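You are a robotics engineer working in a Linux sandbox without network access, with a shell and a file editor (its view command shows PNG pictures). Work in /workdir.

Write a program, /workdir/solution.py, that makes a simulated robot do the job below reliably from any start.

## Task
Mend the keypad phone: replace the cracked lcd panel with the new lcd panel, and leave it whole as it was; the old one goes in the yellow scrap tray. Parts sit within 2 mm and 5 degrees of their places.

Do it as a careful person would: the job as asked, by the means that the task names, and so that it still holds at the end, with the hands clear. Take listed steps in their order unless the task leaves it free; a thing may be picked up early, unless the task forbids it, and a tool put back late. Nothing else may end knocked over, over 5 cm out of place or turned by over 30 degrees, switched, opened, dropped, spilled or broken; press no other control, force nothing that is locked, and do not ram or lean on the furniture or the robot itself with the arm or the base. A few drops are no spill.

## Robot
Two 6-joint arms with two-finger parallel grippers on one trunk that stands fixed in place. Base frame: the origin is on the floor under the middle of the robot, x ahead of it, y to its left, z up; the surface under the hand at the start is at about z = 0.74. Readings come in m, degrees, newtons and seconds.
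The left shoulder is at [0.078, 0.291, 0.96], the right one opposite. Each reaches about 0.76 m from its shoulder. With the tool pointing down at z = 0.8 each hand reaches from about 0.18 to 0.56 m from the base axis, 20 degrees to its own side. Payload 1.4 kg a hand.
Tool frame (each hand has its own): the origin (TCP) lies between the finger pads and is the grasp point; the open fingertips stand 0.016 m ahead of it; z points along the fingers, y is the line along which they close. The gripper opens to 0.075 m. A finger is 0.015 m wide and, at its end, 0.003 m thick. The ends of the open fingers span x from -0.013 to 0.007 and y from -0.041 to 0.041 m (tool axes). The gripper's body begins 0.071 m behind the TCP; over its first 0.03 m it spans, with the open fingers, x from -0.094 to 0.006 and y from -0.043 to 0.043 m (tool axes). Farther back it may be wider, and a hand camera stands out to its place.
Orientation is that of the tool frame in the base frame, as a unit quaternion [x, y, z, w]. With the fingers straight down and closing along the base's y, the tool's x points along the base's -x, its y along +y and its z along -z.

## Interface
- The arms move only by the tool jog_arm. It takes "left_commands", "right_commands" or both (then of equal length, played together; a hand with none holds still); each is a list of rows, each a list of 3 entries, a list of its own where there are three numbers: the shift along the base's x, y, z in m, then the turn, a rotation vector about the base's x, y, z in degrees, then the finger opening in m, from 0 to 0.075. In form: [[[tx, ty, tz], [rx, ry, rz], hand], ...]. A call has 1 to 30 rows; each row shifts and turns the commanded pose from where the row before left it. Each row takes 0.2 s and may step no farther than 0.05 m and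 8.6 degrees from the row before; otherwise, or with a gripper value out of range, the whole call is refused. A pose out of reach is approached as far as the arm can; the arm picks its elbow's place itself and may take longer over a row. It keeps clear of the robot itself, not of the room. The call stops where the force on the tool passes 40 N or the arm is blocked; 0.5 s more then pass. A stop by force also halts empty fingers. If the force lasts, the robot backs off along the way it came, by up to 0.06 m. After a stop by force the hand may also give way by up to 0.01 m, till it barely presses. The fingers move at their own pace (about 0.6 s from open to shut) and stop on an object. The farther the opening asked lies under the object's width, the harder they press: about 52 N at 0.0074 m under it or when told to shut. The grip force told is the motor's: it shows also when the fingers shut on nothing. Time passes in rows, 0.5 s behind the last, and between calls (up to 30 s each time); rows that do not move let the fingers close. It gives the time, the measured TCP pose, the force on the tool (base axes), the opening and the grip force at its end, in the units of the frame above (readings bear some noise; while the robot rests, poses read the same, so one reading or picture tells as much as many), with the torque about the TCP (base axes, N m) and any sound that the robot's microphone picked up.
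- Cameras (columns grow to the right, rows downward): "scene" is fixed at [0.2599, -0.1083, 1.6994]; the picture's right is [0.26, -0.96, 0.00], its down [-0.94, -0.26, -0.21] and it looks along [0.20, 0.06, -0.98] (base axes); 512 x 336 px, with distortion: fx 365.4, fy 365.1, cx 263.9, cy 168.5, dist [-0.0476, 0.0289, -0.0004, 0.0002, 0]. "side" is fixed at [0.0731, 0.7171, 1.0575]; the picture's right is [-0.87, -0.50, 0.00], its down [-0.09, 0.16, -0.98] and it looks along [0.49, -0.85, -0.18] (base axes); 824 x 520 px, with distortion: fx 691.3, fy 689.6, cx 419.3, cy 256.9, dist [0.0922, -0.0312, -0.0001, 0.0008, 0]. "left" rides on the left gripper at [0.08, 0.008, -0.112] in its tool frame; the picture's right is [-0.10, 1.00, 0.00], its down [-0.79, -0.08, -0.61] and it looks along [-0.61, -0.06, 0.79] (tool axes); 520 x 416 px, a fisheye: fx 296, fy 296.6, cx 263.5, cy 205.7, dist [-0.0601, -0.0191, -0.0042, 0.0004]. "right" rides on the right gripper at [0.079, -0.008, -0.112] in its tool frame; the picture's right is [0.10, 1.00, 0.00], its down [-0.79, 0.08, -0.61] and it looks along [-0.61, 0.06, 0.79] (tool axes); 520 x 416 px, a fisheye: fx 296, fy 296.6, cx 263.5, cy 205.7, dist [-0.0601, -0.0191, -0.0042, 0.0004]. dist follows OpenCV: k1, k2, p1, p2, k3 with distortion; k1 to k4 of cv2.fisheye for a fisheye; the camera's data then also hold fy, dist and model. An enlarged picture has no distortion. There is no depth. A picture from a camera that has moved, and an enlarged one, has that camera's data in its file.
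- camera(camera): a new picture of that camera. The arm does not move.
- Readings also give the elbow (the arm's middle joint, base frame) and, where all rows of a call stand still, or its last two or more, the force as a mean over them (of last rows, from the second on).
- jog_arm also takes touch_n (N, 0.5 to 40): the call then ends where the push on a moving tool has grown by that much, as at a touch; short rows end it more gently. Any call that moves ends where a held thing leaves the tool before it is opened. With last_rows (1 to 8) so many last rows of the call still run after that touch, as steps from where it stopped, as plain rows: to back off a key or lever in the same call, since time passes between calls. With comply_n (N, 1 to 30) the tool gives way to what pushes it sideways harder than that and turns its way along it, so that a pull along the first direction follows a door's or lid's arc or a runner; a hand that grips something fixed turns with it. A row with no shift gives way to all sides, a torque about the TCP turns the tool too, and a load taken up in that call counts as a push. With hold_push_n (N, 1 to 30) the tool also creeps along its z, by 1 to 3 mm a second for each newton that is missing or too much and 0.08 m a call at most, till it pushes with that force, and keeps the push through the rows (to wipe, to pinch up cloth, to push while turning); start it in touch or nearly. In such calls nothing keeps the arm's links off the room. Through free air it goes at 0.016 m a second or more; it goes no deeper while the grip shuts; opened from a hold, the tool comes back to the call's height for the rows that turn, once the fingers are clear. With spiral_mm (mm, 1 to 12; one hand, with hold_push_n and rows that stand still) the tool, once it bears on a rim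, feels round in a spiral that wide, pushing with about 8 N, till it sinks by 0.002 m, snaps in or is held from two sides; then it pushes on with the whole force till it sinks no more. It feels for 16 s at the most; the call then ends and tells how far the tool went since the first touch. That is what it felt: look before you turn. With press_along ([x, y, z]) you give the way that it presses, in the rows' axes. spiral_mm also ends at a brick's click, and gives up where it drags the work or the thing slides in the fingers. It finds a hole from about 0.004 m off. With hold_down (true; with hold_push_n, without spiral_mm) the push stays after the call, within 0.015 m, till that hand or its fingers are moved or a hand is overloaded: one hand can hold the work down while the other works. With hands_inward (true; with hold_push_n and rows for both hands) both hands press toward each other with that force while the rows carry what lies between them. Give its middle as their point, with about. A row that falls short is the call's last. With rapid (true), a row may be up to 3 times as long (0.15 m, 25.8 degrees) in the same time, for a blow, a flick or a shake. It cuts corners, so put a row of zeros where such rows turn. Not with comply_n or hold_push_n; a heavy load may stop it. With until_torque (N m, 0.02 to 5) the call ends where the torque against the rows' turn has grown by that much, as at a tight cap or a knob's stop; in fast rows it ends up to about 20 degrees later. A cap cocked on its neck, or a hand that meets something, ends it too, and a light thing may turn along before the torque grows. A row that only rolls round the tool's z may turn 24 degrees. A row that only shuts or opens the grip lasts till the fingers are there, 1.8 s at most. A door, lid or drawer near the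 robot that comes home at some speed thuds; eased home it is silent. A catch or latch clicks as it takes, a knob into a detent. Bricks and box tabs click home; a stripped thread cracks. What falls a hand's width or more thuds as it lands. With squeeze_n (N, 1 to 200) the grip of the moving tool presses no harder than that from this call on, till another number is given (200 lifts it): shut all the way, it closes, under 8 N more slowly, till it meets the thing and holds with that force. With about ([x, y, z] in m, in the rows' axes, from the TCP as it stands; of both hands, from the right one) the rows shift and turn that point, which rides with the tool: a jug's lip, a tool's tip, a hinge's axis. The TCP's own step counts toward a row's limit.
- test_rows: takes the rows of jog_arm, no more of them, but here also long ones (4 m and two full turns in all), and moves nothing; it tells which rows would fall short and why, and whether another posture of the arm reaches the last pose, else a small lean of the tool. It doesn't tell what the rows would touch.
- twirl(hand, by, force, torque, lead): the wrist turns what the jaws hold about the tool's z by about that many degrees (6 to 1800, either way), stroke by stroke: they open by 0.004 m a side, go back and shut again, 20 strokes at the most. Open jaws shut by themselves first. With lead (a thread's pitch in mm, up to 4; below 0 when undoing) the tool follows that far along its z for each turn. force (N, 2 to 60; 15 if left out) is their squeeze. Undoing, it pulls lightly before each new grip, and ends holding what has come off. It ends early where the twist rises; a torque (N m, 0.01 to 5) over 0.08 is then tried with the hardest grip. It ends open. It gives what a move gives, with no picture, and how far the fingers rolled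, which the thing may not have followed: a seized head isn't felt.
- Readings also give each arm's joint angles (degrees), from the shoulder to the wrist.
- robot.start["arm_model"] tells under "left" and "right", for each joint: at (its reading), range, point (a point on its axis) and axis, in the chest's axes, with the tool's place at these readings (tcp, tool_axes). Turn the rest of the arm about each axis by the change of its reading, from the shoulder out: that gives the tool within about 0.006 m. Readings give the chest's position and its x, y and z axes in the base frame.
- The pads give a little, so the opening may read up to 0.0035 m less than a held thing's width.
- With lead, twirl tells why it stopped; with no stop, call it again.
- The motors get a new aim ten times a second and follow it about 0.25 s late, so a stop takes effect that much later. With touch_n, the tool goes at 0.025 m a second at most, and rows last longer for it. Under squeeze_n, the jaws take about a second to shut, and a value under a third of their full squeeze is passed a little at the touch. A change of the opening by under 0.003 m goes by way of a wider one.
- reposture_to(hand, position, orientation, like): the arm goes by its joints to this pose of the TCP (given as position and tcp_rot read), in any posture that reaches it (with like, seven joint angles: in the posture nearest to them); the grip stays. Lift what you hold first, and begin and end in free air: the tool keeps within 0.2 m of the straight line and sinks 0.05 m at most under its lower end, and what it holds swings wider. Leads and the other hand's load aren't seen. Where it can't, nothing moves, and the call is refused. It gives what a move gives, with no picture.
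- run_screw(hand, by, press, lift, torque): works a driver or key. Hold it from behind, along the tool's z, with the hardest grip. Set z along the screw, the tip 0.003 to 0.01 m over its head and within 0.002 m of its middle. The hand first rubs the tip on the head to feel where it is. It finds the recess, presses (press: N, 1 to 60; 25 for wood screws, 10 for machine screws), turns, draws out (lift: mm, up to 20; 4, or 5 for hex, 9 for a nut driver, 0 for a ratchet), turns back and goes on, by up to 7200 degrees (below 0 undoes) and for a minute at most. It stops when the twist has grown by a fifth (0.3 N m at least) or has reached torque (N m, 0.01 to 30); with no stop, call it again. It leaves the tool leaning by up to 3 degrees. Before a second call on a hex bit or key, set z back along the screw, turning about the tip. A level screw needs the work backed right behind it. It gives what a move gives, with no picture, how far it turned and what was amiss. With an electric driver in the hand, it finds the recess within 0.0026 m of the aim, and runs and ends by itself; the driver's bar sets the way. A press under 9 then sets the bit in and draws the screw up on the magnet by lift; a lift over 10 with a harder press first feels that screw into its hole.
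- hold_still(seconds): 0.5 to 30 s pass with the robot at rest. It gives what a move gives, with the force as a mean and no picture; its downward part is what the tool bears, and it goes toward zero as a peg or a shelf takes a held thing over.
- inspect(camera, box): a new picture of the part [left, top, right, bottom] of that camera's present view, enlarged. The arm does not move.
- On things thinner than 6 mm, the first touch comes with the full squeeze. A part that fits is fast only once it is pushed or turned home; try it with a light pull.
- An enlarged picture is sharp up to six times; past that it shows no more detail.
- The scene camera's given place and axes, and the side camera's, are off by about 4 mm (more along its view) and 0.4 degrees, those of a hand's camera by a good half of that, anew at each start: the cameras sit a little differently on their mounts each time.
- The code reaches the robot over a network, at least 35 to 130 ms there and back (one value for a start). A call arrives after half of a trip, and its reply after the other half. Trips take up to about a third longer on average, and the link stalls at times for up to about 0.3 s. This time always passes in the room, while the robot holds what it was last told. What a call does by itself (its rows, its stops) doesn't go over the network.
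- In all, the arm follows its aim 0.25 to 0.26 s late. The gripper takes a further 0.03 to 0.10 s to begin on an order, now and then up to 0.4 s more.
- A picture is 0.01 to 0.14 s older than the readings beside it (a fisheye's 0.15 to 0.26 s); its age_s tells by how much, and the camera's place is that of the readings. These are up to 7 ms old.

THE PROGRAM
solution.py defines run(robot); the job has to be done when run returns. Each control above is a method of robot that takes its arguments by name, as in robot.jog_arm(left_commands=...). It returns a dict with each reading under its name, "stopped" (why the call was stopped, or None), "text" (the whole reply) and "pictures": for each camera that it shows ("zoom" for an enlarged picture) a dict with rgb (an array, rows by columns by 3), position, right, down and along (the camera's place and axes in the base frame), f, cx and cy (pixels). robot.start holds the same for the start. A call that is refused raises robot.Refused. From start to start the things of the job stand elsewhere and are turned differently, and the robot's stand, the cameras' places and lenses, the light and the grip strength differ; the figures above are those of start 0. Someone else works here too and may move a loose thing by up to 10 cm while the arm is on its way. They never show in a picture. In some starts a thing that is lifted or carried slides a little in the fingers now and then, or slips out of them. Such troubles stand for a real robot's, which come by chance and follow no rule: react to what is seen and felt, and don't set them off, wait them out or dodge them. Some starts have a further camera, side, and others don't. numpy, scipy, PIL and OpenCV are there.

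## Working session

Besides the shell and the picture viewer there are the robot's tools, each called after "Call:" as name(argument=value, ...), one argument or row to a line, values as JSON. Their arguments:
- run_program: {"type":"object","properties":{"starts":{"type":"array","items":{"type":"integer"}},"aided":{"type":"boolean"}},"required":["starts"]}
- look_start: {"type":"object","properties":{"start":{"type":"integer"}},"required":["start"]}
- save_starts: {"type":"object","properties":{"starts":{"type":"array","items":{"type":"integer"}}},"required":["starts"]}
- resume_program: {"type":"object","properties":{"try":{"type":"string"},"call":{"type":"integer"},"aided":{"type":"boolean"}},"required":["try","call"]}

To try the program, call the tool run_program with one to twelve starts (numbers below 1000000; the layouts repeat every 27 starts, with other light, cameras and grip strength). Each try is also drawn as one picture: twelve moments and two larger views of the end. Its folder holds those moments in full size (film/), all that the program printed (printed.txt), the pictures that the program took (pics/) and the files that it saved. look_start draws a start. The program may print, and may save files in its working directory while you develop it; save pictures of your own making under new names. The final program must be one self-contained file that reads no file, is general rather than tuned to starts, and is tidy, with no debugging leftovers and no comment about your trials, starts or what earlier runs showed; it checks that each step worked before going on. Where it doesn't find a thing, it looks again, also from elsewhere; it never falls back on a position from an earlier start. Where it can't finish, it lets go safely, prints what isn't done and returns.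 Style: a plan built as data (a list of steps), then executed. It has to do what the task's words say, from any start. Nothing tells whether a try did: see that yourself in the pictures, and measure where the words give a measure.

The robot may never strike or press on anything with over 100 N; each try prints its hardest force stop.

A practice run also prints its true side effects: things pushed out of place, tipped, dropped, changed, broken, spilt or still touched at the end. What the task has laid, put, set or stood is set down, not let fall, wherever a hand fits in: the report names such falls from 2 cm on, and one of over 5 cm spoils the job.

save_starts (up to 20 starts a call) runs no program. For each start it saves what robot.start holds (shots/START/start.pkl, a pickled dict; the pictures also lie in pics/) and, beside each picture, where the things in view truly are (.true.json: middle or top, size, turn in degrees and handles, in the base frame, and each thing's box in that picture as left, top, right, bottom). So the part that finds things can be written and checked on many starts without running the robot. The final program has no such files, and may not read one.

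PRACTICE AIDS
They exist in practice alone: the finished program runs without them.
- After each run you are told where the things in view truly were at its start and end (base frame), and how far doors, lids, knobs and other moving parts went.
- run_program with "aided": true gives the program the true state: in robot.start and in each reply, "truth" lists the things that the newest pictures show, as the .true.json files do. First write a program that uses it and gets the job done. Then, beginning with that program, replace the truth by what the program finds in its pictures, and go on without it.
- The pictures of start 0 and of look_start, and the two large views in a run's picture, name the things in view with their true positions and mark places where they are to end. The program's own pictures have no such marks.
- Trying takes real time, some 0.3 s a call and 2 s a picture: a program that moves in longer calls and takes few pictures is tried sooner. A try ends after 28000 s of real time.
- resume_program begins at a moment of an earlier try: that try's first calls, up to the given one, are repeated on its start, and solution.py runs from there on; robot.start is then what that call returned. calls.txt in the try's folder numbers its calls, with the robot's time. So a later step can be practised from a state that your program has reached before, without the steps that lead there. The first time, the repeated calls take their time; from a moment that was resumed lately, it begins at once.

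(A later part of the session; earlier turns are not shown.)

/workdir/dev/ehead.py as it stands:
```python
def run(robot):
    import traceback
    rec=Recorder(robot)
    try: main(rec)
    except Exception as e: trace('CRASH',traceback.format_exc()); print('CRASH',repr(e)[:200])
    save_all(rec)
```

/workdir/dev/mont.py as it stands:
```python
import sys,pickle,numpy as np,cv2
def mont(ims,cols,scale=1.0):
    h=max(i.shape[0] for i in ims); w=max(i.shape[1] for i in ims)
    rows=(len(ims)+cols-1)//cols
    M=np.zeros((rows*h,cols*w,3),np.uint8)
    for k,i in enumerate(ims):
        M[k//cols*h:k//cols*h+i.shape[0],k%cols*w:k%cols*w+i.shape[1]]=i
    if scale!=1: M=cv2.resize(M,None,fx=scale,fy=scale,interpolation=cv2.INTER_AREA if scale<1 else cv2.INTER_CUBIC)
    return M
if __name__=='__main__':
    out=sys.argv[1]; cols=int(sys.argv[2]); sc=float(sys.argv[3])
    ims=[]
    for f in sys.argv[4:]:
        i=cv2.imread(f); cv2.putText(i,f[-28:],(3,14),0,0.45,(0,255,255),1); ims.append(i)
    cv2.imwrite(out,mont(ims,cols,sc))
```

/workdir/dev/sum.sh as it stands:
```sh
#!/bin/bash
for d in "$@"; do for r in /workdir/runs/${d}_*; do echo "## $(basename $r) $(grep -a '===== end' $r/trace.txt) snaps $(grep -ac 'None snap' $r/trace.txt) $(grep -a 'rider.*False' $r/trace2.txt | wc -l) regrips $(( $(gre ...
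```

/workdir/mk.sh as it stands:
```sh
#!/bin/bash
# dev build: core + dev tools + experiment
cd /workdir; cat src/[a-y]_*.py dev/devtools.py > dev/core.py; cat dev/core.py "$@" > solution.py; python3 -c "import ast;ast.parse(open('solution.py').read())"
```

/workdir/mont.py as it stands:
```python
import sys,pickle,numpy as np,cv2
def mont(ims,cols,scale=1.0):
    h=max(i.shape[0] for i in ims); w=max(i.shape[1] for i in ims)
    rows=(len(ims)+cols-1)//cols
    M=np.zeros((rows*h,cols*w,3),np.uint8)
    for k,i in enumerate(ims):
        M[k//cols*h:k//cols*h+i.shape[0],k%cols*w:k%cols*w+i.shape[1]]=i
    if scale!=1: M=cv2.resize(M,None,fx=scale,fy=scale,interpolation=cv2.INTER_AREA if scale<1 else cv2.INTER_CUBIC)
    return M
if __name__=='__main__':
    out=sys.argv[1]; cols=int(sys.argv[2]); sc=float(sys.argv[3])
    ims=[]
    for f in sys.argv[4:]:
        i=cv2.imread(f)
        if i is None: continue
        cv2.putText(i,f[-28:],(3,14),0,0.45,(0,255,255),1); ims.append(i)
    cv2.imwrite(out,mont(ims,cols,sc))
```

```bash
cd /workdir && cp -r src v/src_075 && ./mk.sh dev/ehead.py dev/all.py && cat dev/all.py dev/st.sh
```

```text
def main(robot):
    job=robot.job=Job(robot); steps(job)
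#!/bin/bash
cd /workdir; dev/sum.sh $1; for d in runs/$1_*; do echo "$(basename $d) $(awk '/^FIT/{p=$2; n[p]=0; o[++k]=p} /^=====/{p=""} /^   land 3 3/{if(p)n[p]++} /^  lined/{if(p)l[p]++} END{for(i=1;i<=k;i++) printf "%s:%d(%d) ", o[i], n[o[i]], l[o[i]]}' $d/trace.txt) $(grep -ao 'None \(snap\|pop\|thud\)[a-z ,]*' $d/trace.txt | tr '\n' ';' | sed 's/None //g')"; done
```

Call:
run_program(
  starts=[88,89,90,91,92,93,94,95,96,97,98,99],
)

```text
start 88: the program ran to its end; ended at 445 s after 320 calls; force stops 0; side effects: none; picture: runs/076_start88/film.png
truly, at the start (base frame, m): new lcd panel middle [0.449, -0.165, 0.742], turned -117.0 degrees; front housing middle [0.53, 0.042, 0.768], turned -90.0 degrees; rear housing middle [0.53, 0.042, 0.772], turned -90.0 degrees; red back cover middle [0.53, 0.042, 0.777], turned -90.0 degrees; scrap tray top [0.575, -0.15, 0.744], turned -133.0 degrees; purple cell middle [0.455, -0.283, 0.772], turned 98.0 degrees; purple cell middle [0.455, -0.333, 0.772], turned 145.0 degrees; purple cell middle [0.505, -0.283, 0.772], turned -90.0 degrees; purple cell middle [0.505, -0.333, 0.772], turned -43.0 degrees; purple cell middle [0.455, -0.383, 0.772], turned -168.0 degrees; yellow scrap tray middle [0.575, -0.15, 0.752], turned -133.0 degrees; purple cell middle [0.505, -0.383, 0.772], turned 4.0 degrees; purple cell middle [0.455, -0.433, 0.772], turned -121.0 degrees; purple cell middle [0.505, -0.433, 0.772], turned 51.0 degrees; blue control board middle [0.59, -0.358, 0.755], turned -92.0 degrees
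truly, at the end (base frame, m): new lcd panel middle [0.53, 0.018, 0.767], turned -90.0 degrees; front housing middle [0.53, 0.042, 0.768], turned -90.0 degrees; rear housing middle [0.53, 0.042, 0.772], turned -90.0 degrees; red back cover middle [0.53, 0.042, 0.777], turned -90.0 degrees; cracked lcd panel middle [0.573, -0.155, 0.746], turned -164.0 degrees; scrap tray top [0.575, -0.15, 0.744], turned -133.0 degrees; purple cell middle [0.455, -0.433, 0.772], turned -121.0 degrees; purple cell middle [0.455, -0.383, 0.772], turned -168.0 degrees; purple cell middle [0.455, -0.333, 0.772], turned 145.0 degrees; purple cell middle [0.505, -0.433, 0.772], turned 51.0 degrees; purple cell middle [0.455, -0.283, 0.772], turned 98.0 degrees; purple cell middle [0.505, -0.383, 0.772], turned 4.0 degrees; purple cell middle [0.505, -0.333, 0.772], turned -43.0 degrees; power bank base middle [0.515, -0.553, 0.794], turned -90.0 degrees; purple cell middle [0.505, -0.283, 0.772], turned -90.0 degrees

start 89: the program ran to its end; ended at 415 s after 289 calls; force stops 0; side effects: none; picture: runs/076_start89/film.png
truly, at the start (base frame, m): new lcd panel middle [0.422, -0.123, 0.742], turned -74.0 degrees; front housing middle [0.53, 0.043, 0.768], turned -90.0 degrees; rear housing middle [0.53, 0.043, 0.772], turned -90.0 degrees; red back cover middle [0.53, 0.043, 0.777], turned -90.0 degrees; scrap tray top [0.602, -0.131, 0.744], turned -60.0 degrees; purple cell middle [0.455, -0.283, 0.772], turned 98.0 degrees; purple cell middle [0.455, -0.333, 0.772], turned 145.0 degrees; purple cell middle [0.505, -0.282, 0.772], turned -90.0 degrees; purple cell middle [0.505, -0.333, 0.772], turned -43.0 degrees; yellow scrap tray middle [0.602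, -0.131, 0.752], turned -60.0 degrees; purple cell middle [0.455, -0.382, 0.772], turned -168.0 degrees
truly, at the end (base frame, m): new lcd panel middle [0.53, 0.018, 0.767], turned -90.0 degrees; front housing middle [0.53, 0.043, 0.768], turned -90.0 degrees; rear housing middle [0.53, 0.043, 0.772], turned -90.0 degrees; red back cover middle [0.53, 0.043, 0.777], turned -90.0 degrees; cracked lcd panel middle [0.595, -0.13, 0.746], turned -162.0 degrees; scrap tray top [0.602, -0.131, 0.744], turned -60.0 degrees; purple cell middle [0.455, -0.433, 0.772], turned -121.0 degrees; purple cell middle [0.455, -0.382, 0.772], turned -168.0 degrees; purple cell middle [0.455, -0.333, 0.772], turned 145.0 degrees; purple cell middle [0.505, -0.433, 0.772], turned 51.0 degrees; purple cell middle [0.455, -0.283, 0.772], turned 98.0 degrees; purple cell middle [0.505, -0.382, 0.772], turned 4.0 degrees; purple cell middle [0.505, -0.333, 0.772], turned -43.0 degrees; power bank base middle [0.515, -0.553, 0.794], turned -90.0 degrees; purple cell middle [0.505, -0.282, 0.772], turned -90.0 degrees

start 90: the program ran to its end; ended at 348 s after 257 calls; force stops 0; side effects: none; picture: runs/076_start90/film.png
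truly, at the start (base frame, m): new lcd panel middle [0.455, -0.025, 0.742], turned -98.0 degrees; front housing middle [0.53, 0.043, 0.768], turned -90.0 degrees; rear housing middle [0.53, 0.043, 0.772], turned -90.0 degrees; red back cover middle [0.53, 0.043, 0.777], turned -90.0 degrees; scrap tray top [0.337, -0.03, 0.744], turned -73.0 degrees; yellow scrap tray middle [0.337, -0.03, 0.752], turned -73.0 degrees; purple cell middle [0.455, -0.283, 0.772], turned 98.0 degrees; purple cell middle [0.505, -0.282, 0.772], turned -90.0 degrees; purple cell middle [0.455, -0.333, 0.772], turned 145.0 degrees; purple cell middle [0.505, -0.333, 0.772], turned -43.0 degrees; purple cell middle [0.455, -0.382, 0.772], turned -168.0 degrees; purple cell middle [0.505, -0.382, 0.772], turned 4.0 degrees; purple cell middle [0.455, -0.433, 0.772], turned -121.0 degrees; purple cell middle [0.505, -0.433, 0.772], turned 51.0 degrees; blue control board middle [0.59, -0.357, 0.755], turned -92.0 degrees; leaflet middle [0.735, -0.055, 0.873], turned -76.0 degrees
truly, at the end (base frame, m): new lcd panel middle [0.53, 0.018, 0.767], turned -90.0 degrees; front housing middle [0.53, 0.043, 0.768], turned -90.0 degrees; rear housing middle [0.53, 0.043, 0.772], turned -90.0 degrees; red back cover middle [0.53, 0.043, 0.777], turned -90.0 degrees; cracked lcd panel middle [0.332, -0.021, 0.746], turned 131.0 degrees; scrap tray top [0.337, -0.03, 0.744], turned -73.0 degrees; purple cell middle [0.455, -0.433, 0.772], turned -121.0 degrees; purple cell middle [0.455, -0.382, 0.772], turned -168.0 degrees; purple cell middle [0.455, -0.333, 0.772], turned 145.0 degrees; purple cell middle [0.505, -0.433, 0.772], turned 51.0 degrees; purple cell middle [0.455, -0.283, 0.772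], turned 98.0 degrees; purple cell middle [0.505, -0.382, 0.772], turned 4.0 degrees; purple cell middle [0.505, -0.333, 0.772], turned -43.0 degrees; power bank base middle [0.515, -0.553, 0.794], turned -90.0 degrees; purple cell middle [0.505, -0.282, 0.772], turned -90.0 degrees

start 91: the program ran to its end; ended at 531 s after 404 calls; force stops 0; side effects: none; picture: runs/076_start91/film.png
truly, at the start (base frame, m): new lcd panel middle [0.397, -0.042, 0.742], turned -91.0 degrees; front housing middle [0.53, 0.042, 0.768], turned -90.0 degrees; rear housing middle [0.53, 0.042, 0.772], turned -90.0 degrees; red back cover middle [0.53, 0.042, 0.777], turned -90.0 degrees; scrap tray top [0.606, -0.113, 0.744], turned -152.0 degrees; purple cell middle [0.455, -0.283, 0.772], turned 98.0 degrees; purple cell middle [0.455, -0.333, 0.772], turned 145.0 degrees; purple cell middle [0.505, -0.283, 0.772], turned -90.0 degrees; purple cell middle [0.505, -0.333, 0.772], turned -43.0 degrees; purple cell middle [0.455, -0.383, 0.772], turned -168.0 degrees; purple cell middle [0.505, -0.383, 0.772], turned 4.0 degrees; yellow scrap tray middle [0.606, -0.113, 0.752], turned -152.0 degrees; purple cell middle [0.455, -0.433, 0.772], turned -121.0 degrees; purple cell middle [0.505, -0.433, 0.772], turned 51.0 degrees; blue control board middle [0.59, -0.358, 0.755], turned -92.0 degrees
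truly, at the end (base frame, m): new lcd panel middle [0.53, 0.018, 0.767], turned -90.0 degrees; front housing middle [0.53, 0.042, 0.768], turned -90.0 degrees; rear housing middle [0.53, 0.042, 0.772], turned -90.0 degrees; red back cover middle [0.53, 0.042, 0.777], turned -90.0 degrees; cracked lcd panel middle [0.594, -0.117, 0.746], turned -161.0 degrees; scrap tray top [0.606, -0.113, 0.744], turned -152.0 degrees; purple cell middle [0.455, -0.433, 0.772], turned -121.0 degrees; purple cell middle [0.455, -0.383, 0.772], turned -168.0 degrees; purple cell middle [0.455, -0.333, 0.772], turned 145.0 degrees; purple cell middle [0.505, -0.433, 0.772], turned 51.0 degrees; purple cell middle [0.455, -0.283, 0.772], turned 98.0 degrees; purple cell middle [0.505, -0.383, 0.772], turned 4.0 degrees; purple cell middle [0.505, -0.333, 0.772], turned -43.0 degrees; power bank base middle [0.515, -0.553, 0.794], turned -90.0 degrees; purple cell middle [0.505, -0.283, 0.772], turned -90.0 degrees

start 92: the program ran to its end; ended at 486 s after 351 calls; force stops 0; side effects: none; picture: runs/076_start92/film.png
truly, at the start (base frame, m): new lcd panel middle [0.595, -0.139, 0.742], turned -88.0 degrees; front housing middle [0.53, 0.042, 0.768], turned -90.0 degrees; rear housing middle [0.53, 0.042, 0.772], turned -90.0 degrees; red back cover middle [0.53, 0.042, 0.777], turned -90.0 degrees; scrap tray top [0.42, 0.016, 0.744], turned -28.0 degrees; yellow scrap tray middle [0.42, 0.016, 0.752], turned -28.0 degrees; purple cell middle [0.455, -0.283, 0.772], turned 98.0 degrees; purple cell middle [0.505, -0.283, 0.772], turned -90.0 degrees; purple cell middle [0.455, -0.333, 0.772], turned 145.0 degrees; purple cell middle [0.505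, -0.333, 0.772], turned -43.0 degrees; purple cell middle [0.455, -0.383, 0.772], turned -168.0 degrees; purple cell middle [0.505, -0.383, 0.772], turned 4.0 degrees; purple cell middle [0.455, -0.433, 0.772], turned -121.0 degrees; purple cell middle [0.505, -0.433, 0.772], turned 51.0 degrees; blue control board middle [0.59, -0.358, 0.755], turned -92.0 degrees
truly, at the end (base frame, m): new lcd panel middle [0.53, 0.018, 0.767], turned -90.0 degrees; front housing middle [0.53, 0.042, 0.768], turned -90.0 degrees; rear housing middle [0.53, 0.042, 0.772], turned -90.0 degrees; red back cover middle [0.53, 0.042, 0.777], turned -90.0 degrees; cracked lcd panel middle [0.408, 0.022, 0.746], turned 141.0 degrees; scrap tray top [0.419, 0.016, 0.744], turned -29.0 degrees; purple cell middle [0.455, -0.433, 0.772], turned -121.0 degrees; purple cell middle [0.455, -0.383, 0.772], turned -168.0 degrees; purple cell middle [0.455, -0.333, 0.772], turned 145.0 degrees; purple cell middle [0.505, -0.433, 0.772], turned 51.0 degrees; purple cell middle [0.455, -0.283, 0.772], turned 98.0 degrees; purple cell middle [0.505, -0.383, 0.772], turned 4.0 degrees; purple cell middle [0.505, -0.333, 0.772], turned -43.0 degrees; power bank base middle [0.515, -0.553, 0.794], turned -90.0 degrees; purple cell middle [0.505, -0.283, 0.772], turned -90.0 degrees
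fit the new panel: the fingers missed the new panel
snap the cover on: the cover is not where it was

start 93: the program ran to its end; ended at 455 s after 305 calls; force stops 0; side effects: none; picture: runs/076_start93/film.png
truly, at the start (base frame, m): new lcd panel middle [0.47, -0.089, 0.742], turned -102.0 degrees; front housing middle [0.53, 0.142, 0.768], turned -90.0 degrees; rear housing middle [0.53, 0.142, 0.772], turned -90.0 degrees; red back cover middle [0.53, 0.142, 0.777], turned -90.0 degrees; scrap tray top [0.604, -0.053, 0.744], turned -97.0 degrees; purple cell middle [0.455, -0.183, 0.772], turned 98.0 degrees; purple cell middle [0.455, -0.233, 0.772], turned 145.0 degrees; purple cell middle [0.505, -0.183, 0.772], turned -90.0 degrees; purple cell middle [0.455, -0.283, 0.772], turned -168.0 degrees; purple cell middle [0.505, -0.233, 0.772], turned -43.0 degrees; purple cell middle [0.505, -0.283, 0.772], turned 4.0 degrees; purple cell middle [0.455, -0.333, 0.772], turned -121.0 degrees; yellow scrap tray middle [0.604, -0.053, 0.752], turned -97.0 degrees; purple cell middle [0.505, -0.333, 0.772], turned 51.0 degrees
truly, at the end (base frame, m): new lcd panel middle [0.53, 0.119, 0.767], turned -90.0 degrees; front housing middle [0.53, 0.142, 0.768], turned -90.0 degrees; rear housing middle [0.53, 0.142, 0.772], turned -90.0 degrees; red back cover middle [0.53, 0.142, 0.777], turned -90.0 degrees; cracked lcd panel middle [0.602, -0.061, 0.746], turned -156.0 degrees; scrap tray top [0.604, -0.053, 0.744], turned -97.0 degrees; purple cell middle [0.455, -0.333, 0.772], turned -121.0 degrees; purple cell middle [0.455, -0.283, 0.772], turned -168.0 degrees; power bank base middle [0.515, -0.453, 0.794], turned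 -90.0 degrees; purple cell middle [0.505, -0.333, 0.772], turned 51.0 degrees; purple cell middle [0.455, -0.233, 0.772], turned 145.0 degrees; purple cell middle [0.505, -0.283, 0.772], turned 4.0 degrees; purple cell middle [0.455, -0.183, 0.772], turned 98.0 degrees; purple cell middle [0.505, -0.233, 0.772], turned -43.0 degrees

start 94: the program ran to its end; ended at 579 s after 411 calls; force stops 0; side effects: none; picture: runs/076_start94/film.png
truly, at the start (base frame, m): new lcd panel middle [0.506, -0.023, 0.742], turned -77.0 degrees; front housing middle [0.53, 0.142, 0.768], turned -90.0 degrees; rear housing middle [0.53, 0.142, 0.772], turned -90.0 degrees; red back cover middle [0.53, 0.142, 0.777], turned -90.0 degrees; scrap tray top [0.624, -0.035, 0.744], turned -63.0 degrees; purple cell middle [0.455, -0.183, 0.772], turned 98.0 degrees; purple cell middle [0.455, -0.233, 0.772], turned 145.0 degrees; purple cell middle [0.505, -0.183, 0.772], turned -90.0 degrees; purple cell middle [0.455, -0.283, 0.772], turned -168.0 degrees; purple cell middle [0.505, -0.233, 0.772], turned -43.0 degrees; purple cell middle [0.505, -0.283, 0.772], turned 4.0 degrees; purple cell middle [0.455, -0.333, 0.772], turned -121.0 degrees; yellow scrap tray middle [0.624, -0.035, 0.752], turned -63.0 degrees; purple cell middle [0.505, -0.333, 0.772], turned 51.0 degrees
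truly, at the end (base frame, m): new lcd panel middle [0.53, 0.118, 0.767], turned -90.0 degrees; front housing middle [0.53, 0.142, 0.768], turned -90.0 degrees; rear housing middle [0.53, 0.142, 0.772], turned -90.0 degrees; red back cover middle [0.53, 0.142, 0.777], turned -90.0 degrees; cracked lcd panel middle [0.617, -0.04, 0.746], turned 116.0 degrees; scrap tray top [0.624, -0.035, 0.744], turned -63.0 degrees; purple cell middle [0.455, -0.333, 0.772], turned -121.0 degrees; purple cell middle [0.455, -0.283, 0.772], turned -168.0 degrees; power bank base middle [0.515, -0.453, 0.794], turned -90.0 degrees; purple cell middle [0.505, -0.333, 0.772], turned 51.0 degrees; purple cell middle [0.455, -0.233, 0.772], turned 145.0 degrees; purple cell middle [0.505, -0.283, 0.772], turned 4.0 degrees; purple cell middle [0.455, -0.183, 0.772], turned 98.0 degrees; purple cell middle [0.505, -0.233, 0.772], turned -43.0 degrees
take off the rear housing: the left arm was stopped: stopped in row 9 (left hand): the held thing left the tool; the commanded pose is now the measured one
fit the new panel: the new panel does not go into its seat

start 95: the program ran to its end; ended at 401 s after 371 calls; force stops 0; side effects: none; picture: runs/076_start95/film.png
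truly, at the start (base frame, m): new lcd panel middle [0.448, -0.047, 0.742], turned -57.0 degrees; front housing middle [0.53, 0.042, 0.768], turned -90.0 degrees; rear housing middle [0.53, 0.042, 0.772], turned -90.0 degrees; red back cover middle [0.53, 0.042, 0.777], turned -90.0 degrees; scrap tray top [0.575, -0.107, 0.744], turned -96.0 degrees; purple cell middle [0.455, -0.283, 0.772], turned 98.0 degrees; purple cell middle [0.505, -0.283, 0.772], turned -90.0 degrees; purple cell middle [0.455, -0.333, 0.772], turned 145.0 degrees; purple cell middle [0.505, -0.333, 0.772], turned -43.0 degrees; yellow scrap tray middle [0.575, -0.107, 0.752], turned -96.0 degrees; purple cell middle [0.455, -0.383, 0.772], turned -168.0 degrees; purple cell middle [0.505, -0.383, 0.772], turned 4.0 degrees; purple cell middle [0.455, -0.433, 0.772], turned -121.0 degrees; purple cell middle [0.505, -0.433, 0.772], turned 51.0 degrees; blue control board middle [0.59, -0.358, 0.755], turned -92.0 degrees
truly, at the end (base frame, m): new lcd panel middle [0.448, -0.047, 0.742], turned -57.0 degrees; front housing middle [0.53, 0.042, 0.768], turned -90.0 degrees; rear housing middle [0.53, 0.042, 0.772], turned -90.0 degrees; red back cover middle [0.53, 0.042, 0.777], turned -90.0 degrees; scrap tray top [0.575, -0.107, 0.744], turned -96.0 degrees; purple cell middle [0.505, -0.283, 0.772], turned -90.0 degrees; purple cell middle [0.505, -0.333, 0.772], turned -43.0 degrees; purple cell middle [0.455, -0.283, 0.772], turned 98.0 degrees; purple cell middle [0.455, -0.333, 0.772], turned 145.0 degrees; purple cell middle [0.505, -0.383, 0.772], turned 4.0 degrees; purple cell middle [0.455, -0.383, 0.772], turned -168.0 degrees; purple cell middle [0.505, -0.433, 0.772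], turned 51.0 degrees; blue control board middle [0.59, -0.358, 0.755], turned -92.0 degrees; purple cell middle [0.455, -0.433, 0.772], turned -121.0 degrees; grey top plate middle [0.68, -0.358, 0.752], turned -88.0 degrees; yellow scrap tray middle [0.575, -0.107, 0.752], turned -96.0 degrees
find the phone, the scrap tray and the new panel: did not find the phone
find the phone, the scrap tray and the new panel: did not find the phone
find the phone, the scrap tray and the new panel: did not find the phone
find the phone, the scrap tray and the new panel: did not find the phone
find the phone, the scrap tray and the new panel: did not find the phone
find the phone, the scrap tray and the new panel: did not find the phone
find the phone, the scrap tray and the new panel: did not find the phone
not done: find the phone, the scrap tray and the new panel

start 96: the program ran to its end; ended at 512 s after 378 calls; force stops 0; side effects: none; picture: runs/076_start96/film.png
truly, at the start (base frame, m): new lcd panel middle [0.442, 0.072, 0.742], turned -106.0 degrees; front housing middle [0.53, 0.142, 0.768], turned -90.0 degrees; rear housing middle [0.53, 0.142, 0.772], turned -90.0 degrees; red back cover middle [0.53, 0.142, 0.777], turned -90.0 degrees; scrap tray top [0.646, 0.013, 0.744], turned -92.0 degrees; purple cell middle [0.455, -0.183, 0.772], turned 98.0 degrees; purple cell middle [0.455, -0.233, 0.772], turned 145.0 degrees; purple cell middle [0.505, -0.183, 0.772], turned -90.0 degrees; purple cell middle [0.505, -0.233, 0.772], turned -43.0 degrees; purple cell middle [0.455, -0.283, 0.772], turned -168.0 degrees; purple cell middle [0.505, -0.283, 0.772], turned 4.0 degrees; purple cell middle [0.455, -0.333, 0.772], turned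 -121.0 degrees; purple cell middle [0.505, -0.333, 0.772], turned 51.0 degrees; yellow scrap tray middle [0.646, 0.013, 0.752], turned -92.0 degrees; blue control board middle [0.59, -0.258, 0.755], turned -92.0 degrees
truly, at the end (base frame, m): new lcd panel middle [0.53, 0.118, 0.767], turned -90.0 degrees; front housing middle [0.53, 0.142, 0.768], turned -90.0 degrees; rear housing middle [0.53, 0.142, 0.772], turned -90.0 degrees; red back cover middle [0.53, 0.142, 0.777], turned -90.0 degrees; cracked lcd panel middle [0.652, 0.017, 0.746], turned 154.0 degrees; scrap tray top [0.646, 0.013, 0.744], turned -92.0 degrees; purple cell middle [0.455, -0.333, 0.772], turned -121.0 degrees; purple cell middle [0.455, -0.283, 0.772], turned -168.0 degrees; power bank base middle [0.515, -0.453, 0.794], turned -90.0 degrees; purple cell middle [0.505, -0.333, 0.772], turned 51.0 degrees; purple cell middle [0.455, -0.233, 0.772], turned 145.0 degrees; purple cell middle [0.505, -0.283, 0.772], turned 4.0 degrees; purple cell middle [0.455, -0.183, 0.772], turned 98.0 degrees; purple cell middle [0.505, -0.233, 0.772], turned -43.0 degrees
fit the new panel: the new panel does not go into its seat

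start 97: the program ran to its end; ended at 181 s after 146 calls; force stops 0; side effects: none; picture: runs/076_start97/film.png
truly, at the start (base frame, m): new lcd panel middle [0.43, -0.149, 0.742], turned -105.0 degrees; front housing middle [0.53, 0.042, 0.768], turned -90.0 degrees; rear housing middle [0.53, 0.042, 0.772], turned -90.0 degrees; red back cover middle [0.53, 0.042, 0.777], turned -90.0 degrees; scrap tray top [0.571, -0.118, 0.744], turned -65.0 degrees; purple cell middle [0.455, -0.283, 0.772], turned 98.0 degrees; purple cell middle [0.455, -0.333, 0.772], turned 145.0 degrees; purple cell middle [0.505, -0.283, 0.772], turned -90.0 degrees; yellow scrap tray middle [0.571, -0.118, 0.752], turned -65.0 degrees; purple cell middle [0.505, -0.333, 0.772], turned -43.0 degrees; purple cell middle [0.455, -0.383, 0.772], turned -168.0 degrees
truly, at the end (base frame, m): new lcd panel middle [0.43, -0.149, 0.742], turned -105.0 degrees; green main board middle [0.53, 0.042, 0.771], turned -90.0 degrees; tiny loudspeaker middle [0.53, 0.004, 0.772], turned -90.0 degrees; white flat battery middle [0.489, 0.069, 0.762], turned -92.0 degrees; front housing middle [0.53, 0.042, 0.768], turned -90.0 degrees; rear housing middle [0.491, 0.049, 0.76], turned -92.0 degrees; red back cover middle [0.305, 0.159, 0.743], turned -91.0 degrees; scrap tray top [0.571, -0.118, 0.744], turned -65.0 degrees; leaflet middle [0.793, 0.092, 0.873], turned -103.0 degrees; purple cell middle [0.455, -0.433, 0.772], turned -121.0 degrees; purple cell middle [0.455, -0.383, 0.772], turned -168.0 degrees; yellow scrap tray middle [0.571, -0.118, 0.752], turned -65.0 degrees; purple cell middle [0.455, -0.333, 0.772], turned 145.0 degrees; purple cell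 middle [0.505, -0.433, 0.772], turned 51.0 degrees; purple cell middle [0.455, -0.283, 0.772], turned 98.0 degrees; purple cell middle [0.505, -0.383, 0.772], turned 4.0 degrees
take off the rear housing: the left arm was stopped: stopped in row 10 (left hand): the held thing left the tool; the commanded pose is now the measured one
take off the rear housing: the rear housing is not where it was
take off the rear housing: the rear housing is not where it was
take off the rear housing: the rear housing is not where it was
take off the rear housing: the rear housing is not where it was
take off the rear housing: the rear housing is not where it was
take off the rear housing: the rear housing is not where it was
not done: take off the rear housing

start 98: the program ran to its end; ended at 451 s after 322 calls; force stops 0; side effects: none; picture: runs/076_start98/film.png
truly, at the start (base frame, m): new lcd panel middle [0.437, -0.04, 0.742], turned -60.0 degrees; front housing middle [0.53, 0.042, 0.768], turned -90.0 degrees; rear housing middle [0.53, 0.042, 0.772], turned -90.0 degrees; red back cover middle [0.53, 0.042, 0.777], turned -90.0 degrees; scrap tray top [0.612, -0.168, 0.744], turned -79.0 degrees; purple cell middle [0.455, -0.283, 0.772], turned 98.0 degrees; purple cell middle [0.455, -0.333, 0.772], turned 145.0 degrees; purple cell middle [0.505, -0.283, 0.772], turned -90.0 degrees; purple cell middle [0.505, -0.333, 0.772], turned -43.0 degrees; purple cell middle [0.455, -0.383, 0.772], turned -168.0 degrees; purple cell middle [0.505, -0.383, 0.772], turned 4.0 degrees; purple cell middle [0.455, -0.433, 0.772], turned -121.0 degrees; yellow scrap tray middle [0.612, -0.168, 0.752], turned -79.0 degrees; purple cell middle [0.505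, -0.433, 0.772], turned 51.0 degrees; blue control board middle [0.59, -0.358, 0.755], turned -92.0 degrees
truly, at the end (base frame, m): new lcd panel middle [0.53, 0.018, 0.767], turned -90.0 degrees; front housing middle [0.53, 0.042, 0.768], turned -90.0 degrees; rear housing middle [0.53, 0.042, 0.772], turned -90.0 degrees; red back cover middle [0.53, 0.042, 0.777], turned -90.0 degrees; cracked lcd panel middle [0.607, -0.169, 0.746], turned -167.0 degrees; scrap tray top [0.612, -0.168, 0.744], turned -79.0 degrees; purple cell middle [0.455, -0.433, 0.772], turned -121.0 degrees; purple cell middle [0.455, -0.383, 0.772], turned -168.0 degrees; purple cell middle [0.455, -0.333, 0.772], turned 145.0 degrees; purple cell middle [0.505, -0.433, 0.772], turned 51.0 degrees; purple cell middle [0.455, -0.283, 0.772], turned 98.0 degrees; purple cell middle [0.505, -0.383, 0.772], turned 4.0 degrees; purple cell middle [0.505, -0.333, 0.772], turned -43.0 degrees; power bank base middle [0.515, -0.553, 0.794], turned -90.0 degrees; purple cell middle [0.505, -0.283, 0.772], turned -90.0 degrees
put the cracked panel in the scrap tray: the cracked panel is not where it was

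start 99: the program ran to its end; ended at 474 s after 326 calls; force stops 0; side effects: none; picture: runs/076_start99/film.png
truly, at the start (base frame, m): new lcd panel middle [0.609, -0.138, 0.742], turned -80.0 degrees; front housing middle [0.53, 0.042, 0.768], turned -90.0 degrees; rear housing middle [0.53, 0.042, 0.772], turned -90.0 degrees; red back cover middle [0.53, 0.042, 0.777], turned -90.0 degrees; scrap tray top [0.369, 0.008, 0.744], turned 17.0 degrees; yellow scrap tray middle [0.369, 0.008, 0.752], turned 17.0 degrees; purple cell middle [0.455, -0.283, 0.772], turned 98.0 degrees; purple cell middle [0.505, -0.283, 0.772], turned -90.0 degrees; purple cell middle [0.455, -0.333, 0.772], turned 145.0 degrees; purple cell middle [0.505, -0.333, 0.772], turned -43.0 degrees; purple cell middle [0.455, -0.383, 0.772], turned -168.0 degrees; purple cell middle [0.505, -0.383, 0.772], turned 4.0 degrees; purple cell middle [0.455, -0.433, 0.772], turned -121.0 degrees; purple cell middle [0.505, -0.433, 0.772], turned 51.0 degrees; blue control board middle [0.59, -0.358, 0.755], turned -92.0 degrees
truly, at the end (base frame, m): new lcd panel middle [0.53, 0.018, 0.767], turned -90.0 degrees; front housing middle [0.53, 0.042, 0.768], turned -90.0 degrees; rear housing middle [0.53, 0.042, 0.772], turned -90.0 degrees; red back cover middle [0.53, 0.042, 0.777], turned -90.0 degrees; cracked lcd panel middle [0.362, 0.011, 0.746], turned 136.0 degrees; scrap tray top [0.369, 0.008, 0.744], turned 18.0 degrees; purple cell middle [0.455, -0.433, 0.772], turned -121.0 degrees; purple cell middle [0.455, -0.383, 0.772], turned -168.0 degrees; purple cell middle [0.455, -0.333, 0.772], turned 145.0 degrees; purple cell middle [0.505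, -0.433, 0.772], turned 51.0 degrees; purple cell middle [0.455, -0.283, 0.772], turned 98.0 degrees; purple cell middle [0.505, -0.383, 0.772], turned 4.0 degrees; purple cell middle [0.505, -0.333, 0.772], turned -43.0 degrees; power bank base middle [0.515, -0.553, 0.794], turned -90.0 degrees; purple cell middle [0.505, -0.283, 0.772], turned -90.0 degrees
fit the new panel: the new panel is not where it was
```

```bash
cd /workdir && dev/st.sh 076 | cut -c1-220; head -40 runs/076_start95/trace.txt | cut -c1-200; echo; tail -32 runs/076_start97/trace.txt | cut -c1-200; cat src/e_bench.py
```

```text
## 076_start88 ===== end n 320 snaps 2 0 regrips 0
## 076_start89 ===== end n 289 snaps 2 0 regrips 0
## 076_start90 ===== end n 257 snaps 2 0 regrips 1
## 076_start91 ===== end n 404 snaps 2 0 regrips 0
## 076_start92 ===== end n 351 snaps 2 0 regrips -1
TROUBLE fit the new panel the fingers missed the new panel n 208
TROUBLE snap the cover on the cover is not where it was n 317
## 076_start93 ===== end n 305 snaps 2 0 regrips 0
## 076_start94 ===== end n 411 snaps 2 0 regrips 0
TROUBLE take off the rear housing the left arm was stopped: stopped in row 9 (left hand): the held thing left the tool; the commanded pose is now the measured one n 48
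TROUBLE fit the new panel the new panel does not go into its seat n 250
## 076_start95  snaps 0 0 regrips 0
TROUBLE find the phone, the scrap tray and the new panel did not find the phone n 53
TROUBLE find the phone, the scrap tray and the new panel did not find the phone n 106
TROUBLE find the phone, the scrap tray and the new panel did not find the phone n 159
TROUBLE find the phone, the scrap tray and the new panel did not find the phone n 212
TROUBLE find the phone, the scrap tray and the new panel did not find the phone n 265
TROUBLE find the phone, the scrap tray and the new panel did not find the phone n 318
TROUBLE find the phone, the scrap tray and the new panel did not find the phone n 371
GAVE UP
## 076_start96 ===== end n 378 snaps 2 0 regrips 0
TROUBLE fit the new panel the new panel does not go into its seat n 224
## 076_start97  snaps 0 0 regrips 0
TROUBLE take off the rear housing the left arm was stopped: stopped in row 10 (left hand): the held thing left the tool; the commanded pose is now the measured one n 52
TROUBLE take off the rear housing the rear housing is not where it was n 66
TROUBLE take off the rear housing the rear housing is not where it was n 82
TROUBLE take off the rear housing the rear housing is not where it was n 98
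TROUBLE take off the rear housing the rear housing is not where it was n 114
TROUBLE take off the rear housing the rear housing is not where it was n 130
TROUBLE take off the rear housing the rear housing is not where it was n 146
GAVE UP
## 076_start98 ===== end n 322 snaps 2 0 regrips -1
TROUBLE put the cracked panel in the scrap tray the cracked panel is not where it was n 126
## 076_start99 ===== end n 326 snaps 2 0 regrips -1
TROUBLE fit the new panel the new panel is not where it was n 138
076_start88 new:1(2) board:1(2) rear:1(2) cover:1(3)  pop;pop;snap;snap;
076_start89 new:1(2) board:1(1) rear:1(1) cover:1(2)  pop;pop;snap;snap;
076_start90 new:1(2) board:1(1) rear:1(3) cover:1(2)  pop;pop;snap;snap;
076_start91 new:3(8) board:2(5) rear:1(1) cover:1(2)  pop;pop;snap;snap;
076_start92 new:1(3) board:1(1) rear:1(2) cover:1(1)  pop;pop;snap;snap;
076_start93 new:1(2) board:1(2) rear:1(2) cover:1(1)  pop;pop;snap;snap;
076_start94 new:1(6) new:1(6) board:2(2) rear:1(3) cover:1(1)  pop;snap;snap;
076_start95  
076_start96 new:1(8) new:1(8) board:1(1) rear:1(1) cover:1(3)  pop;pop;snap;snap;
076_start97  pop;pop;
076_start98 new:1(2) board:1(1) rear:1(3) cover:1(1)  pop;pop;snap;snap;
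076_start99 new:1(3) board:1(2) rear:1(2) cover:1(3)  pop;pop;snap;snap;
===== find the phone, the scrap tray and the new panel n 0
fingers left 0.97 [ 0.60  1.60 -1.69  0.10 -0.04 -0.06]
fingers right 0.97 [-1.54  0.42  2.82 -0.02 -0.03  0.01]
search phone 0.93 [536.00  32.00 740.00] 0.0
  outline 0.46 [534.34  30.40 740.07] -0.05 0.01
search phone 0.61 [704.00 -92.00 740.00] -172.5
  outline 0.24 [722.89 -81.61 739.99] 177.96 0.01
search phone 0.44 [436.00 -76.00 740.00] -172.5
  outline 0.1 [448.77 -79.61 740.00] -150.3 0.0
search scrap tray 0.94 [ 578.00 -120.00  740.00] 172.5
search new panel 0.91 [452.00 -58.00 740.00] 30.0
  outline 0.93 [450.59 -59.32 743.41] 32.86 0.57
search phone 0.78 [530.00  44.00 740.00] 0.0
  outline 0.46 [527.04  46.53 739.95] -2.1 0.02
search phone 0.57 [346.00 122.00 740.00] 135.0
  outline 0.04 [338.02 113.64 740.00] 114.63 0.0
search phone 0.54 [ 274.00 -136.00  740.00] 142.5
  outline 0.06 [ 268.15 -140.10  740.00] 135.5 0.0
search phone 0.65 [510.00  48.00 740.00] 172.5
  outline 0.36 [531.11  43.38 740.00] 174.17 0.01
search phone 0.6 [ 374.00 -114.00  740.00] 22.5
  outline 0.04 [ 374.69 -114.75  740.00] 39.1 0.0
search phone 0.58 [276.00 142.00 740.00] 135.0
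  outline 0.03 [256.18 157.40 740.00] 148.28 0.0
search phone 0.57 [450.00 130.00 740.00] 75.0
  outline 0.27 [457.73 143.75 740.00] 89.21 0.01
search phone 0.57 [232.00 304.00 740.00] 172.5
  outline 0.03 [219.58 318.91 740.00] 171.56 0.0
search phone 0.57 [232.00 244.00 740.00] 7.5
  outline 0.05 [257.76 262.88 740.00] 15.95 0.0
search phone 0.75 [516.00  54.00 740.00] 0.0
  outline 0.59 [511.52  53.80 740.02] -2.97 0.01
search phone 0.71 [510.00  92.00 740.00] -172.5
  outline 0.42 [514.14 104.11 740.02] 176.38 0.0
search phone 0.56 [634.00 388.00 740.00] 105.0
  outline 0.02 [640.27 397.23 740.00] 102.63 0.0
search phone 0.65 [522.00  44.00 740.00] 180.0
  outline 0.4 [543.49  53.32 740.01] 177.46 0.01
search phone 0.57 [ 352.00 -130.00  740.00] 45.0
  outline 0.08 [ 360.97 -147.57  740.00] 77.43 0.0

  outline 0.97 [494.42  50.42 750.28] -1.29 42.37
search rear housing 0.62 [494.00  88.00 740.00] 172.5
  outline 0.58 [496.04  94.68 745.07] 174.85 33.35
search rear housing 0.55 [508.00 194.00 740.00] -82.5
  outline 0.46 [501.83 193.31 718.24] -89.19 8.63
search rear housing 0.73 [492.00  48.00 740.00] 0.0
  outline 0.97 [494.44  50.37 750.13] -1.27 42.35
search rear housing 0.62 [494.00  88.00 740.00] 172.5
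  outline 0.6 [495.21 102.07 751.40] 174.76 34.32
search rear housing 0.57 [500.00 196.00 740.00] -90.0
  outline 0.54 [497.57 199.82 763.82] -90.95 7.56
  poor 0.36 [518.96  81.26 746.11]
  wide 0.47 57 [496.37 103.09 757.49]
  see rear housing 0.47 57 moved [ -0.88   4.26  17.49   0.60 -38.52   2.47] at [496.37 103.09 757.49] tilt 38.52 seat 
TROUBLE take off the rear housing the rear housing is not where it was n 130
search rear housing 0.85 [492.00  48.00 740.00] 0.0
  outline 0.97 [494.46  50.33 750.00] -1.26 42.34
search rear housing 0.62 [494.00  88.00 740.00] 172.5
  outline 0.64 [499.22  84.96 723.26] 173.27 32.54
search rear housing 0.55 [508.00 194.00 740.00] -82.5
  outline 0.58 [491.07 203.90 766.86] -90.82 5.46
search rear housing 0.73 [492.00  48.00 740.00] 0.0
  outline 0.97 [494.45  50.34 750.03] -1.27 42.34
search rear housing 0.63 [494.00  88.00 740.00] 172.5
  outline 0.59 [495.99  94.80 745.49] 174.79 33.38
search rear housing 0.57 [500.00 196.00 740.00] -90.0
  outline 0.52 [499.05 198.37 756.99] -90.64 6.37
  poor 0.53 [490.59 215.41 777.47]
  wide 0.49 83 [510.42 215.44 776.10]
  see rear housing 0.53 95 moved [-0.48 11.51 10.62 -5.45  0.72  1.29] at [490.59 215.41 777.47] tilt 5.5 seat 
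TROUBLE take off the rear housing the rear housing is not where it was n 146
GAVE UP
# ---------------------------------------------------------------- the bench from above, by colour

BENCH_Z = 740.0
CELL = 2.0
GRID = np.stack(np.meshgrid(np.arange(160, 740, CELL), np.arange(-320, 440, CELL), [BENCH_Z], indexing="ij"), -1)[:, :, 0]
BENCH_RGB = np.array([0.28, 0.43, 0.60], np.float32)
# Hue (degrees), saturation and value ranges in a picture balanced on the bench's blue.
COLOURS = {"bench": ((190, 230), (0.3, 1), (0.25, 0.9)), "red": ((-25, 14), (0.35, 1), (0.2, 9)),
           "orange": ((10, 40), (0.28, 1), (0.15, 9)), "yellow": ((32, 62), (0.45, 1), (0.2, 9)),
           "green": ((100, 175), (0.25, 1), (0.1, 9)), "pale": ((-180, 180), (0, 0.3), (0.3, 9)),
           "white": ((-180, 180), (0, 0.3), (0.6, 9)), "grey": ((-180, 180), (0, 0.35), (0, 0.6)),
           "dark": ((-180, 180), (0, 0.75), (0, 0.42))}


def colours_in(picture, rgb):
    """For each colour, which of these samples from the picture have it."""
    blue = picture.rgb[picture.rgb[..., 2] > 1.15 * picture.rgb[..., 0] + 15]
    gain = BENCH_RGB / np.median(blue, axis=0) if len(blue) > 500 else np.float32(1 / 255)
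    hue, saturation, value = np.moveaxis(cv2.cvtColor(rgb * gain, cv2.COLOR_RGB2HSV), 2, 0)
    return {name: ((hue - h[0]) % 360 <= h[1] - h[0]) & (s[0] <= saturation) & (saturation <= s[1]) & (v[0] <= value) & (value <= v[1])
            for name, (h, s, v) in COLOURS.items()}


def colours_at(picture, points):
    return colours_in(picture, picture.sample(picture.project(points.reshape(-1, 3)).reshape(*points.shape[:2], 2)))


def cover_patch(picture, colour, points, pose, span):
    """The level pose near pose at which the hull of a thing's points covers its colour and no bench, and how well it does."""
    colours = colours_in(picture, picture.rgb[::3, ::3])
    votes = colours[colour].astype(int) - colours["bench"]

    def covered(trial):
        hull = cv2.convexHull((picture.project(carry(trial, points)) * 16 / 3).astype(np.int32))
        return cv2.fillConvexPoly(np.zeros(votes.shape, np.uint8), hull, 1, shift=4) > 0

    for step in np.geomspace(span / 2, 0.5, 16):
        trials = [pose @ shift(x, y) @ spin(z=angle) for x, y, angle in itertools.product((0, -step, step), repeat=3)]
        pose = max(trials, key=lambda trial: votes[covered(trial)].sum())
    inside = covered(pose)
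    return Fit(pose, votes[inside].sum() / max(colours[colour].sum(), 0.2 * inside.sum(), 1))


class TopView:
    """What pictures show on a level plane over the bench, cell by cell."""

    def __init__(self, pictures, height=0.0, blocks=()):
        self.known = np.zeros(GRID.shape[:2], bool)
        self.colours = {name: self.known for name in COLOURS}
        points = (GRID + (0, 0, height)).reshape(-1, 3)
        for picture in pictures:
            eye = picture.pose[:3, 3]
            steep = np.hypot(*(points - eye)[:, :2].T) < 1.8 * (eye[2] - points[:, 2])
            shown = steep & picture.holds(picture.project(points), 0)
            shown[shown] = ~screened(eye, points[shown], blocks)
            fresh = shown.reshape(self.known.shape) & ~self.known
            self.colours = {name: self.colours[name] | (has & fresh)
                            for name, has in colours_at(picture, points.reshape(GRID.shape)).items()}
            self.known = self.known | fresh

    def spots(self, pattern, near=None, keep=3):
        """The level poses, anywhere or near a pose, at which a pattern of (colours, half size, centre) patches fits best, with their scores."""
        reach = int(max(np.hypot(*np.add(half, np.abs(centre))) for _, half, centre in pattern) / CELL) + 1
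        cells = np.stack(np.meshgrid(*2 * [np.arange(-reach, reach + 1) * CELL], indexing="ij"), -1)
        layers = [(np.any([self.colours[name] for name in names.split()], axis=0) + 0.4 * ~self.known).astype(np.float32)
                  for names, _, _ in pattern]
        angles, scores = np.arange(0, 360, 7.5), []
        for angle in angles:
            own, covered, score, total = cells @ turn((0, 0, angle))[:2, :2], False, 0.0, 0.0
            for layer, (_, half, centre) in zip(layers, pattern):
                inside = (np.abs(own - centre) <= half).all(2)
                kernel, covered = (inside & ~covered).astype(np.float32), covered | inside
                weight = float(kernel.sum()) ** 0.3
                match = cv2.filter2D(layer, -1, kernel / kernel.sum(), borderType=cv2.BORDER_CONSTANT)
                score, total = score + weight * np.log(0.05 + 0.95 * match), total + weight
            scores.append(np.exp(score / total))
        best, turns = np.max(scores, axis=0), angles[np.argmax(scores, axis=0)]
        if near is not None:
            best = best * (np.linalg.norm(GRID[..., :2] - near[:2, 3], axis=2) < 120)
        peaks = np.flatnonzero(best >= cv2.dilate(best, np.ones((21, 21))))
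        return [(best.flat[peak], frame(GRID.reshape(-1, 3)[peak], turn((0, 0, turns.flat[peak]))))
                for peak in peaks[np.argsort(-best.flat[peaks])[:keep]]]


def cells_of(points):
    return tuple(np.clip(np.round((points - GRID[0, 0])[:, :2] / CELL).astype(int), 0, np.subtract(GRID.shape[:2], 1)).T)


def under(points):
    """The cells under the hull of some points."""
    hull = cv2.convexHull(np.round((points - GRID[0, 0])[:, 1::-1] / CELL).astype(np.int32))
    return cv2.fillConvexPoly(np.zeros(GRID.shape[:2], np.uint8), hull, 1) > 0
```

```bash
cd /workdir && ls runs/076_start95/pics | head -20; ls runs/076_start97/pics | tail -12; cat dev/sn.py; cat dev/off.py
```

```text
000_left.json
000_left.png
000_right.json
000_right.png
000_scene.json
000_scene.png
000_side.json
000_side.png
002_zoom.json
002_zoom.png
005_zoom.json
005_zoom.png
006_zoom.json
006_zoom.png
007_zoom.json
007_zoom.png
008_zoom.json
008_zoom.png
009_zoom.json
009_zoom.png
164_zoom.json
164_zoom.png
165_zoom.json
165_zoom.png
166_zoom.json
166_zoom.png
167_zoom.json
167_zoom.png
170_zoom.json
170_zoom.png
171_zoom.json
171_zoom.png
# usage: sn.py run key [key...] : draws the fits of the snaps whose names start with the keys
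from off import *
def shown(p,k,sc=1.0):
    im=None; bl=hand_blocks(p.tip,p.width) if hasattr(p,'tip') else []
    if hasattr(p,'fit'):
        sh=THINGS[p.part].shape if hasattr(p,'part') else (finger_shape(p.width) if 'fing' in k else HOLDER)
        im=draw(p,carry(p.fit,sh.seen(p,p.fit,[] if 'fing' in k else bl)[0]),(255,0,255),sc)
    else: im=draw(p,np.zeros((0,3)),sc=sc)
    cv2.putText(im,k,(3,14),0,.5,(0,255,255),1); return im
if __name__=='__main__':
    S=rsn(sys.argv[1]); keys=sys.argv[2:]
    if not keys: print(list(S))
    else:
        ks=[k for q in keys for k in S if k.startswith(q) or q==k[3:]]
        out([shown(S[k],k,1.0 if len(ks)>4 else 1.5) for k in ks],3 if len(ks)>4 else 2)
import sys,pickle,json,glob
sys.path.insert(0,'/workdir/dev'); sys.path.insert(0,'/workdir')
from core import *
from mont import mont
def start(s): return pickle.load(open(f'/workdir/shots/{s}/start.pkl','rb'))
def things(s):
    th={}
    for f in glob.glob(f'/workdir/shots/{s}/pics/*.true.json'):
        for t in json.load(open(f))['things']: th[t['name']]=t
    return th
def log(run):
    g=sorted(glob.glob(f'/workdir/runs/{run}*/log.pkl')); return pickle.load(open(g[0],'rb'))
def pic(d):
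    p=Picture.__new__(Picture); p.__dict__.update(d); p.rgb=p.rgb.astype(np.float32); return p
def snaps(run): return {k:pic(v) for k,v in log(run)['snaps'].items()}
def ortho(p,M,z,xr,yr,res=0.1,gain=1,tick=5,label=''):
    "view of the plane z of the frame M; columns along +y, rows along +x"
    X,Y=np.meshgrid(np.arange(xr[0],xr[1],res),np.arange(yr[0],yr[1],res),indexing='ij')
    u=p.project(carry(M,np.c_[X.ravel(),Y.ravel(),np.full(X.size,z)])).reshape(*X.shape,2).astype(np.float32)
    im=cv2.remap(p.rgb[...,::-1].astype(np.uint8),u[...,0],u[...,1],cv2.INTER_CUBIC)
    if gain!=1: im=(255*(im/255.)**(1/gain)).astype(np.uint8)
    im=np.ascontiguousarray(im); st=max(1,tick//5)
    for y in range(int(np.ceil(yr[0])),int(yr[1])):
        if y%st: continue
        c=int(round((y-yr[0])/res)); cv2.line(im,(c,0),(c,12 if y%tick==0 else 5),(0,255,255),1)
        if y%tick==0: cv2.putText(im,str(y),(c-8,24),0,.38,(0,255,255),1)
    for x in range(int(np.ceil(xr[0])),int(xr[1])):
        if x%st: continue
        c=int(round((x-xr[0])/res)); cv2.line(im,(0,c),(12 if x%tick==0 else 5,c),(0,255,255),1)
        if x%tick==0: cv2.putText(im,str(x),(14,c+4),0,.38,(0,255,255),1)
    if label: cv2.putText(im,label,(40,im.shape[0]-8),0,.5,(255,0,255),1)
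    return im
def draw(p,P,col=(0,255,0),sc=2,im=None,gain=1):
    if im is None:
        im=cv2.resize(p.rgb[...,::-1].astype(np.uint8),None,fx=sc,fy=sc,interpolation=cv2.INTER_CUBIC)
        if gain!=1: im=(255*(im/255.)**(1/gain)).astype(np.uint8)
    for u in p.project(P):
        if np.abs(u).max()<5000: cv2.circle(im,tuple(np.round(((u+.5)*sc-.5)*16).astype(int)),18,col,-1,cv2.LINE_AA,4)
    return im
def out(ims,cols,sc=1,name='m'): cv2.imwrite(f'/workdir/v/{name}.jpg',mont(ims,cols,sc),[1,92])
F0=shift(530,92,740)
from scipy.optimize import least_squares
def shapefit(S,Ms,model,s0,free,rngs=(8,5,3,2,2),blocks=lambda k:(),refine=(),own=lambda s:()):
    "S: name->Picture, Ms: name->pose of the model. Fits shape parameters (and poses named in refine)."
    s=dict(s0); Ms=dict(Ms); groups=sorted(set(refine.values())) if refine else []
    for rng in rngs:
        obs={}
        for k,M in Ms.items():
            p=S[k]; o=model(s).at(M); eye=p.pose[:3,3]; sight=eye-o.points
            facing=(sight*o.outward).sum(1)/np.linalg.norm(sight,axis=1); u=p.project(o.points)
            bl=list(blocks(k))+[(M,a,b) for a,b in own(s)]+(hand_blocks(p.tip,getattr(p,'width',75)) if hasattr(p,'tip') else [])
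            ok=(facing<o.slack)&p.holds(u,6)&~screened(eye,o.points,bl)
            t=p.project(o.points+0.05*o.along)-u; n=t[:,::-1]*(1,-1)/(np.linalg.norm(t,axis=1)[:,None]+1e-9)
            off,st=find_edges(p,u,n,rng); ok&=st>2.5
            obs[k]=((u+n*off[:,None])[ok],n[ok],ok)
        def res(x):
            t=dict(s); t.update(zip(free,x)); P=model(t).points; r=[]
            for k,M in Ms.items():
                e,n,ok=obs[k]
                if k in refine: i=groups.index(refine[k]); M=M@nudged(x[len(free)+6*i:len(free)+6*i+6])
                if ok.any(): r.append(((S[k].project(carry(M,P[ok]))-e)*n).sum(1))
            r.append(0.1*(x[:len(free)]-[s0[f] for f in free])); r.append(x[len(free):]*0.3)
            return np.concatenate(r)
        o=least_squares(res,np.r_[[s[f] for f in free],np.zeros(6*len(groups))],loss='cauchy',f_scale=max(0.4,rng/5),max_nfev=20)
        s.update(zip(free,o.x))
        for k in refine:
            i=groups.index(refine[k]); Ms[k]=Ms[k]@nudged(o.x[len(free)+6*i:len(free)+6*i+6])
    print({f:round(float(s[f]),2) for f in free},'med',round(np.median(np.abs(o.fun)),2),len(o.fun))
    return s,Ms
def rlog(name): return pickle.load(open(f'/workdir/runs/{name}/log.pkl','rb'))
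def rsn(name): return {k:pic(v) for k,v in rlog(name)['snaps'].items()}
def tpose(t,z=None): c=np.array(t.get('centre',t.get('top')))*1000; return frame((c[0],c[1],740 if z is None else z),turn((0,0,t['yaw']+90)))
```

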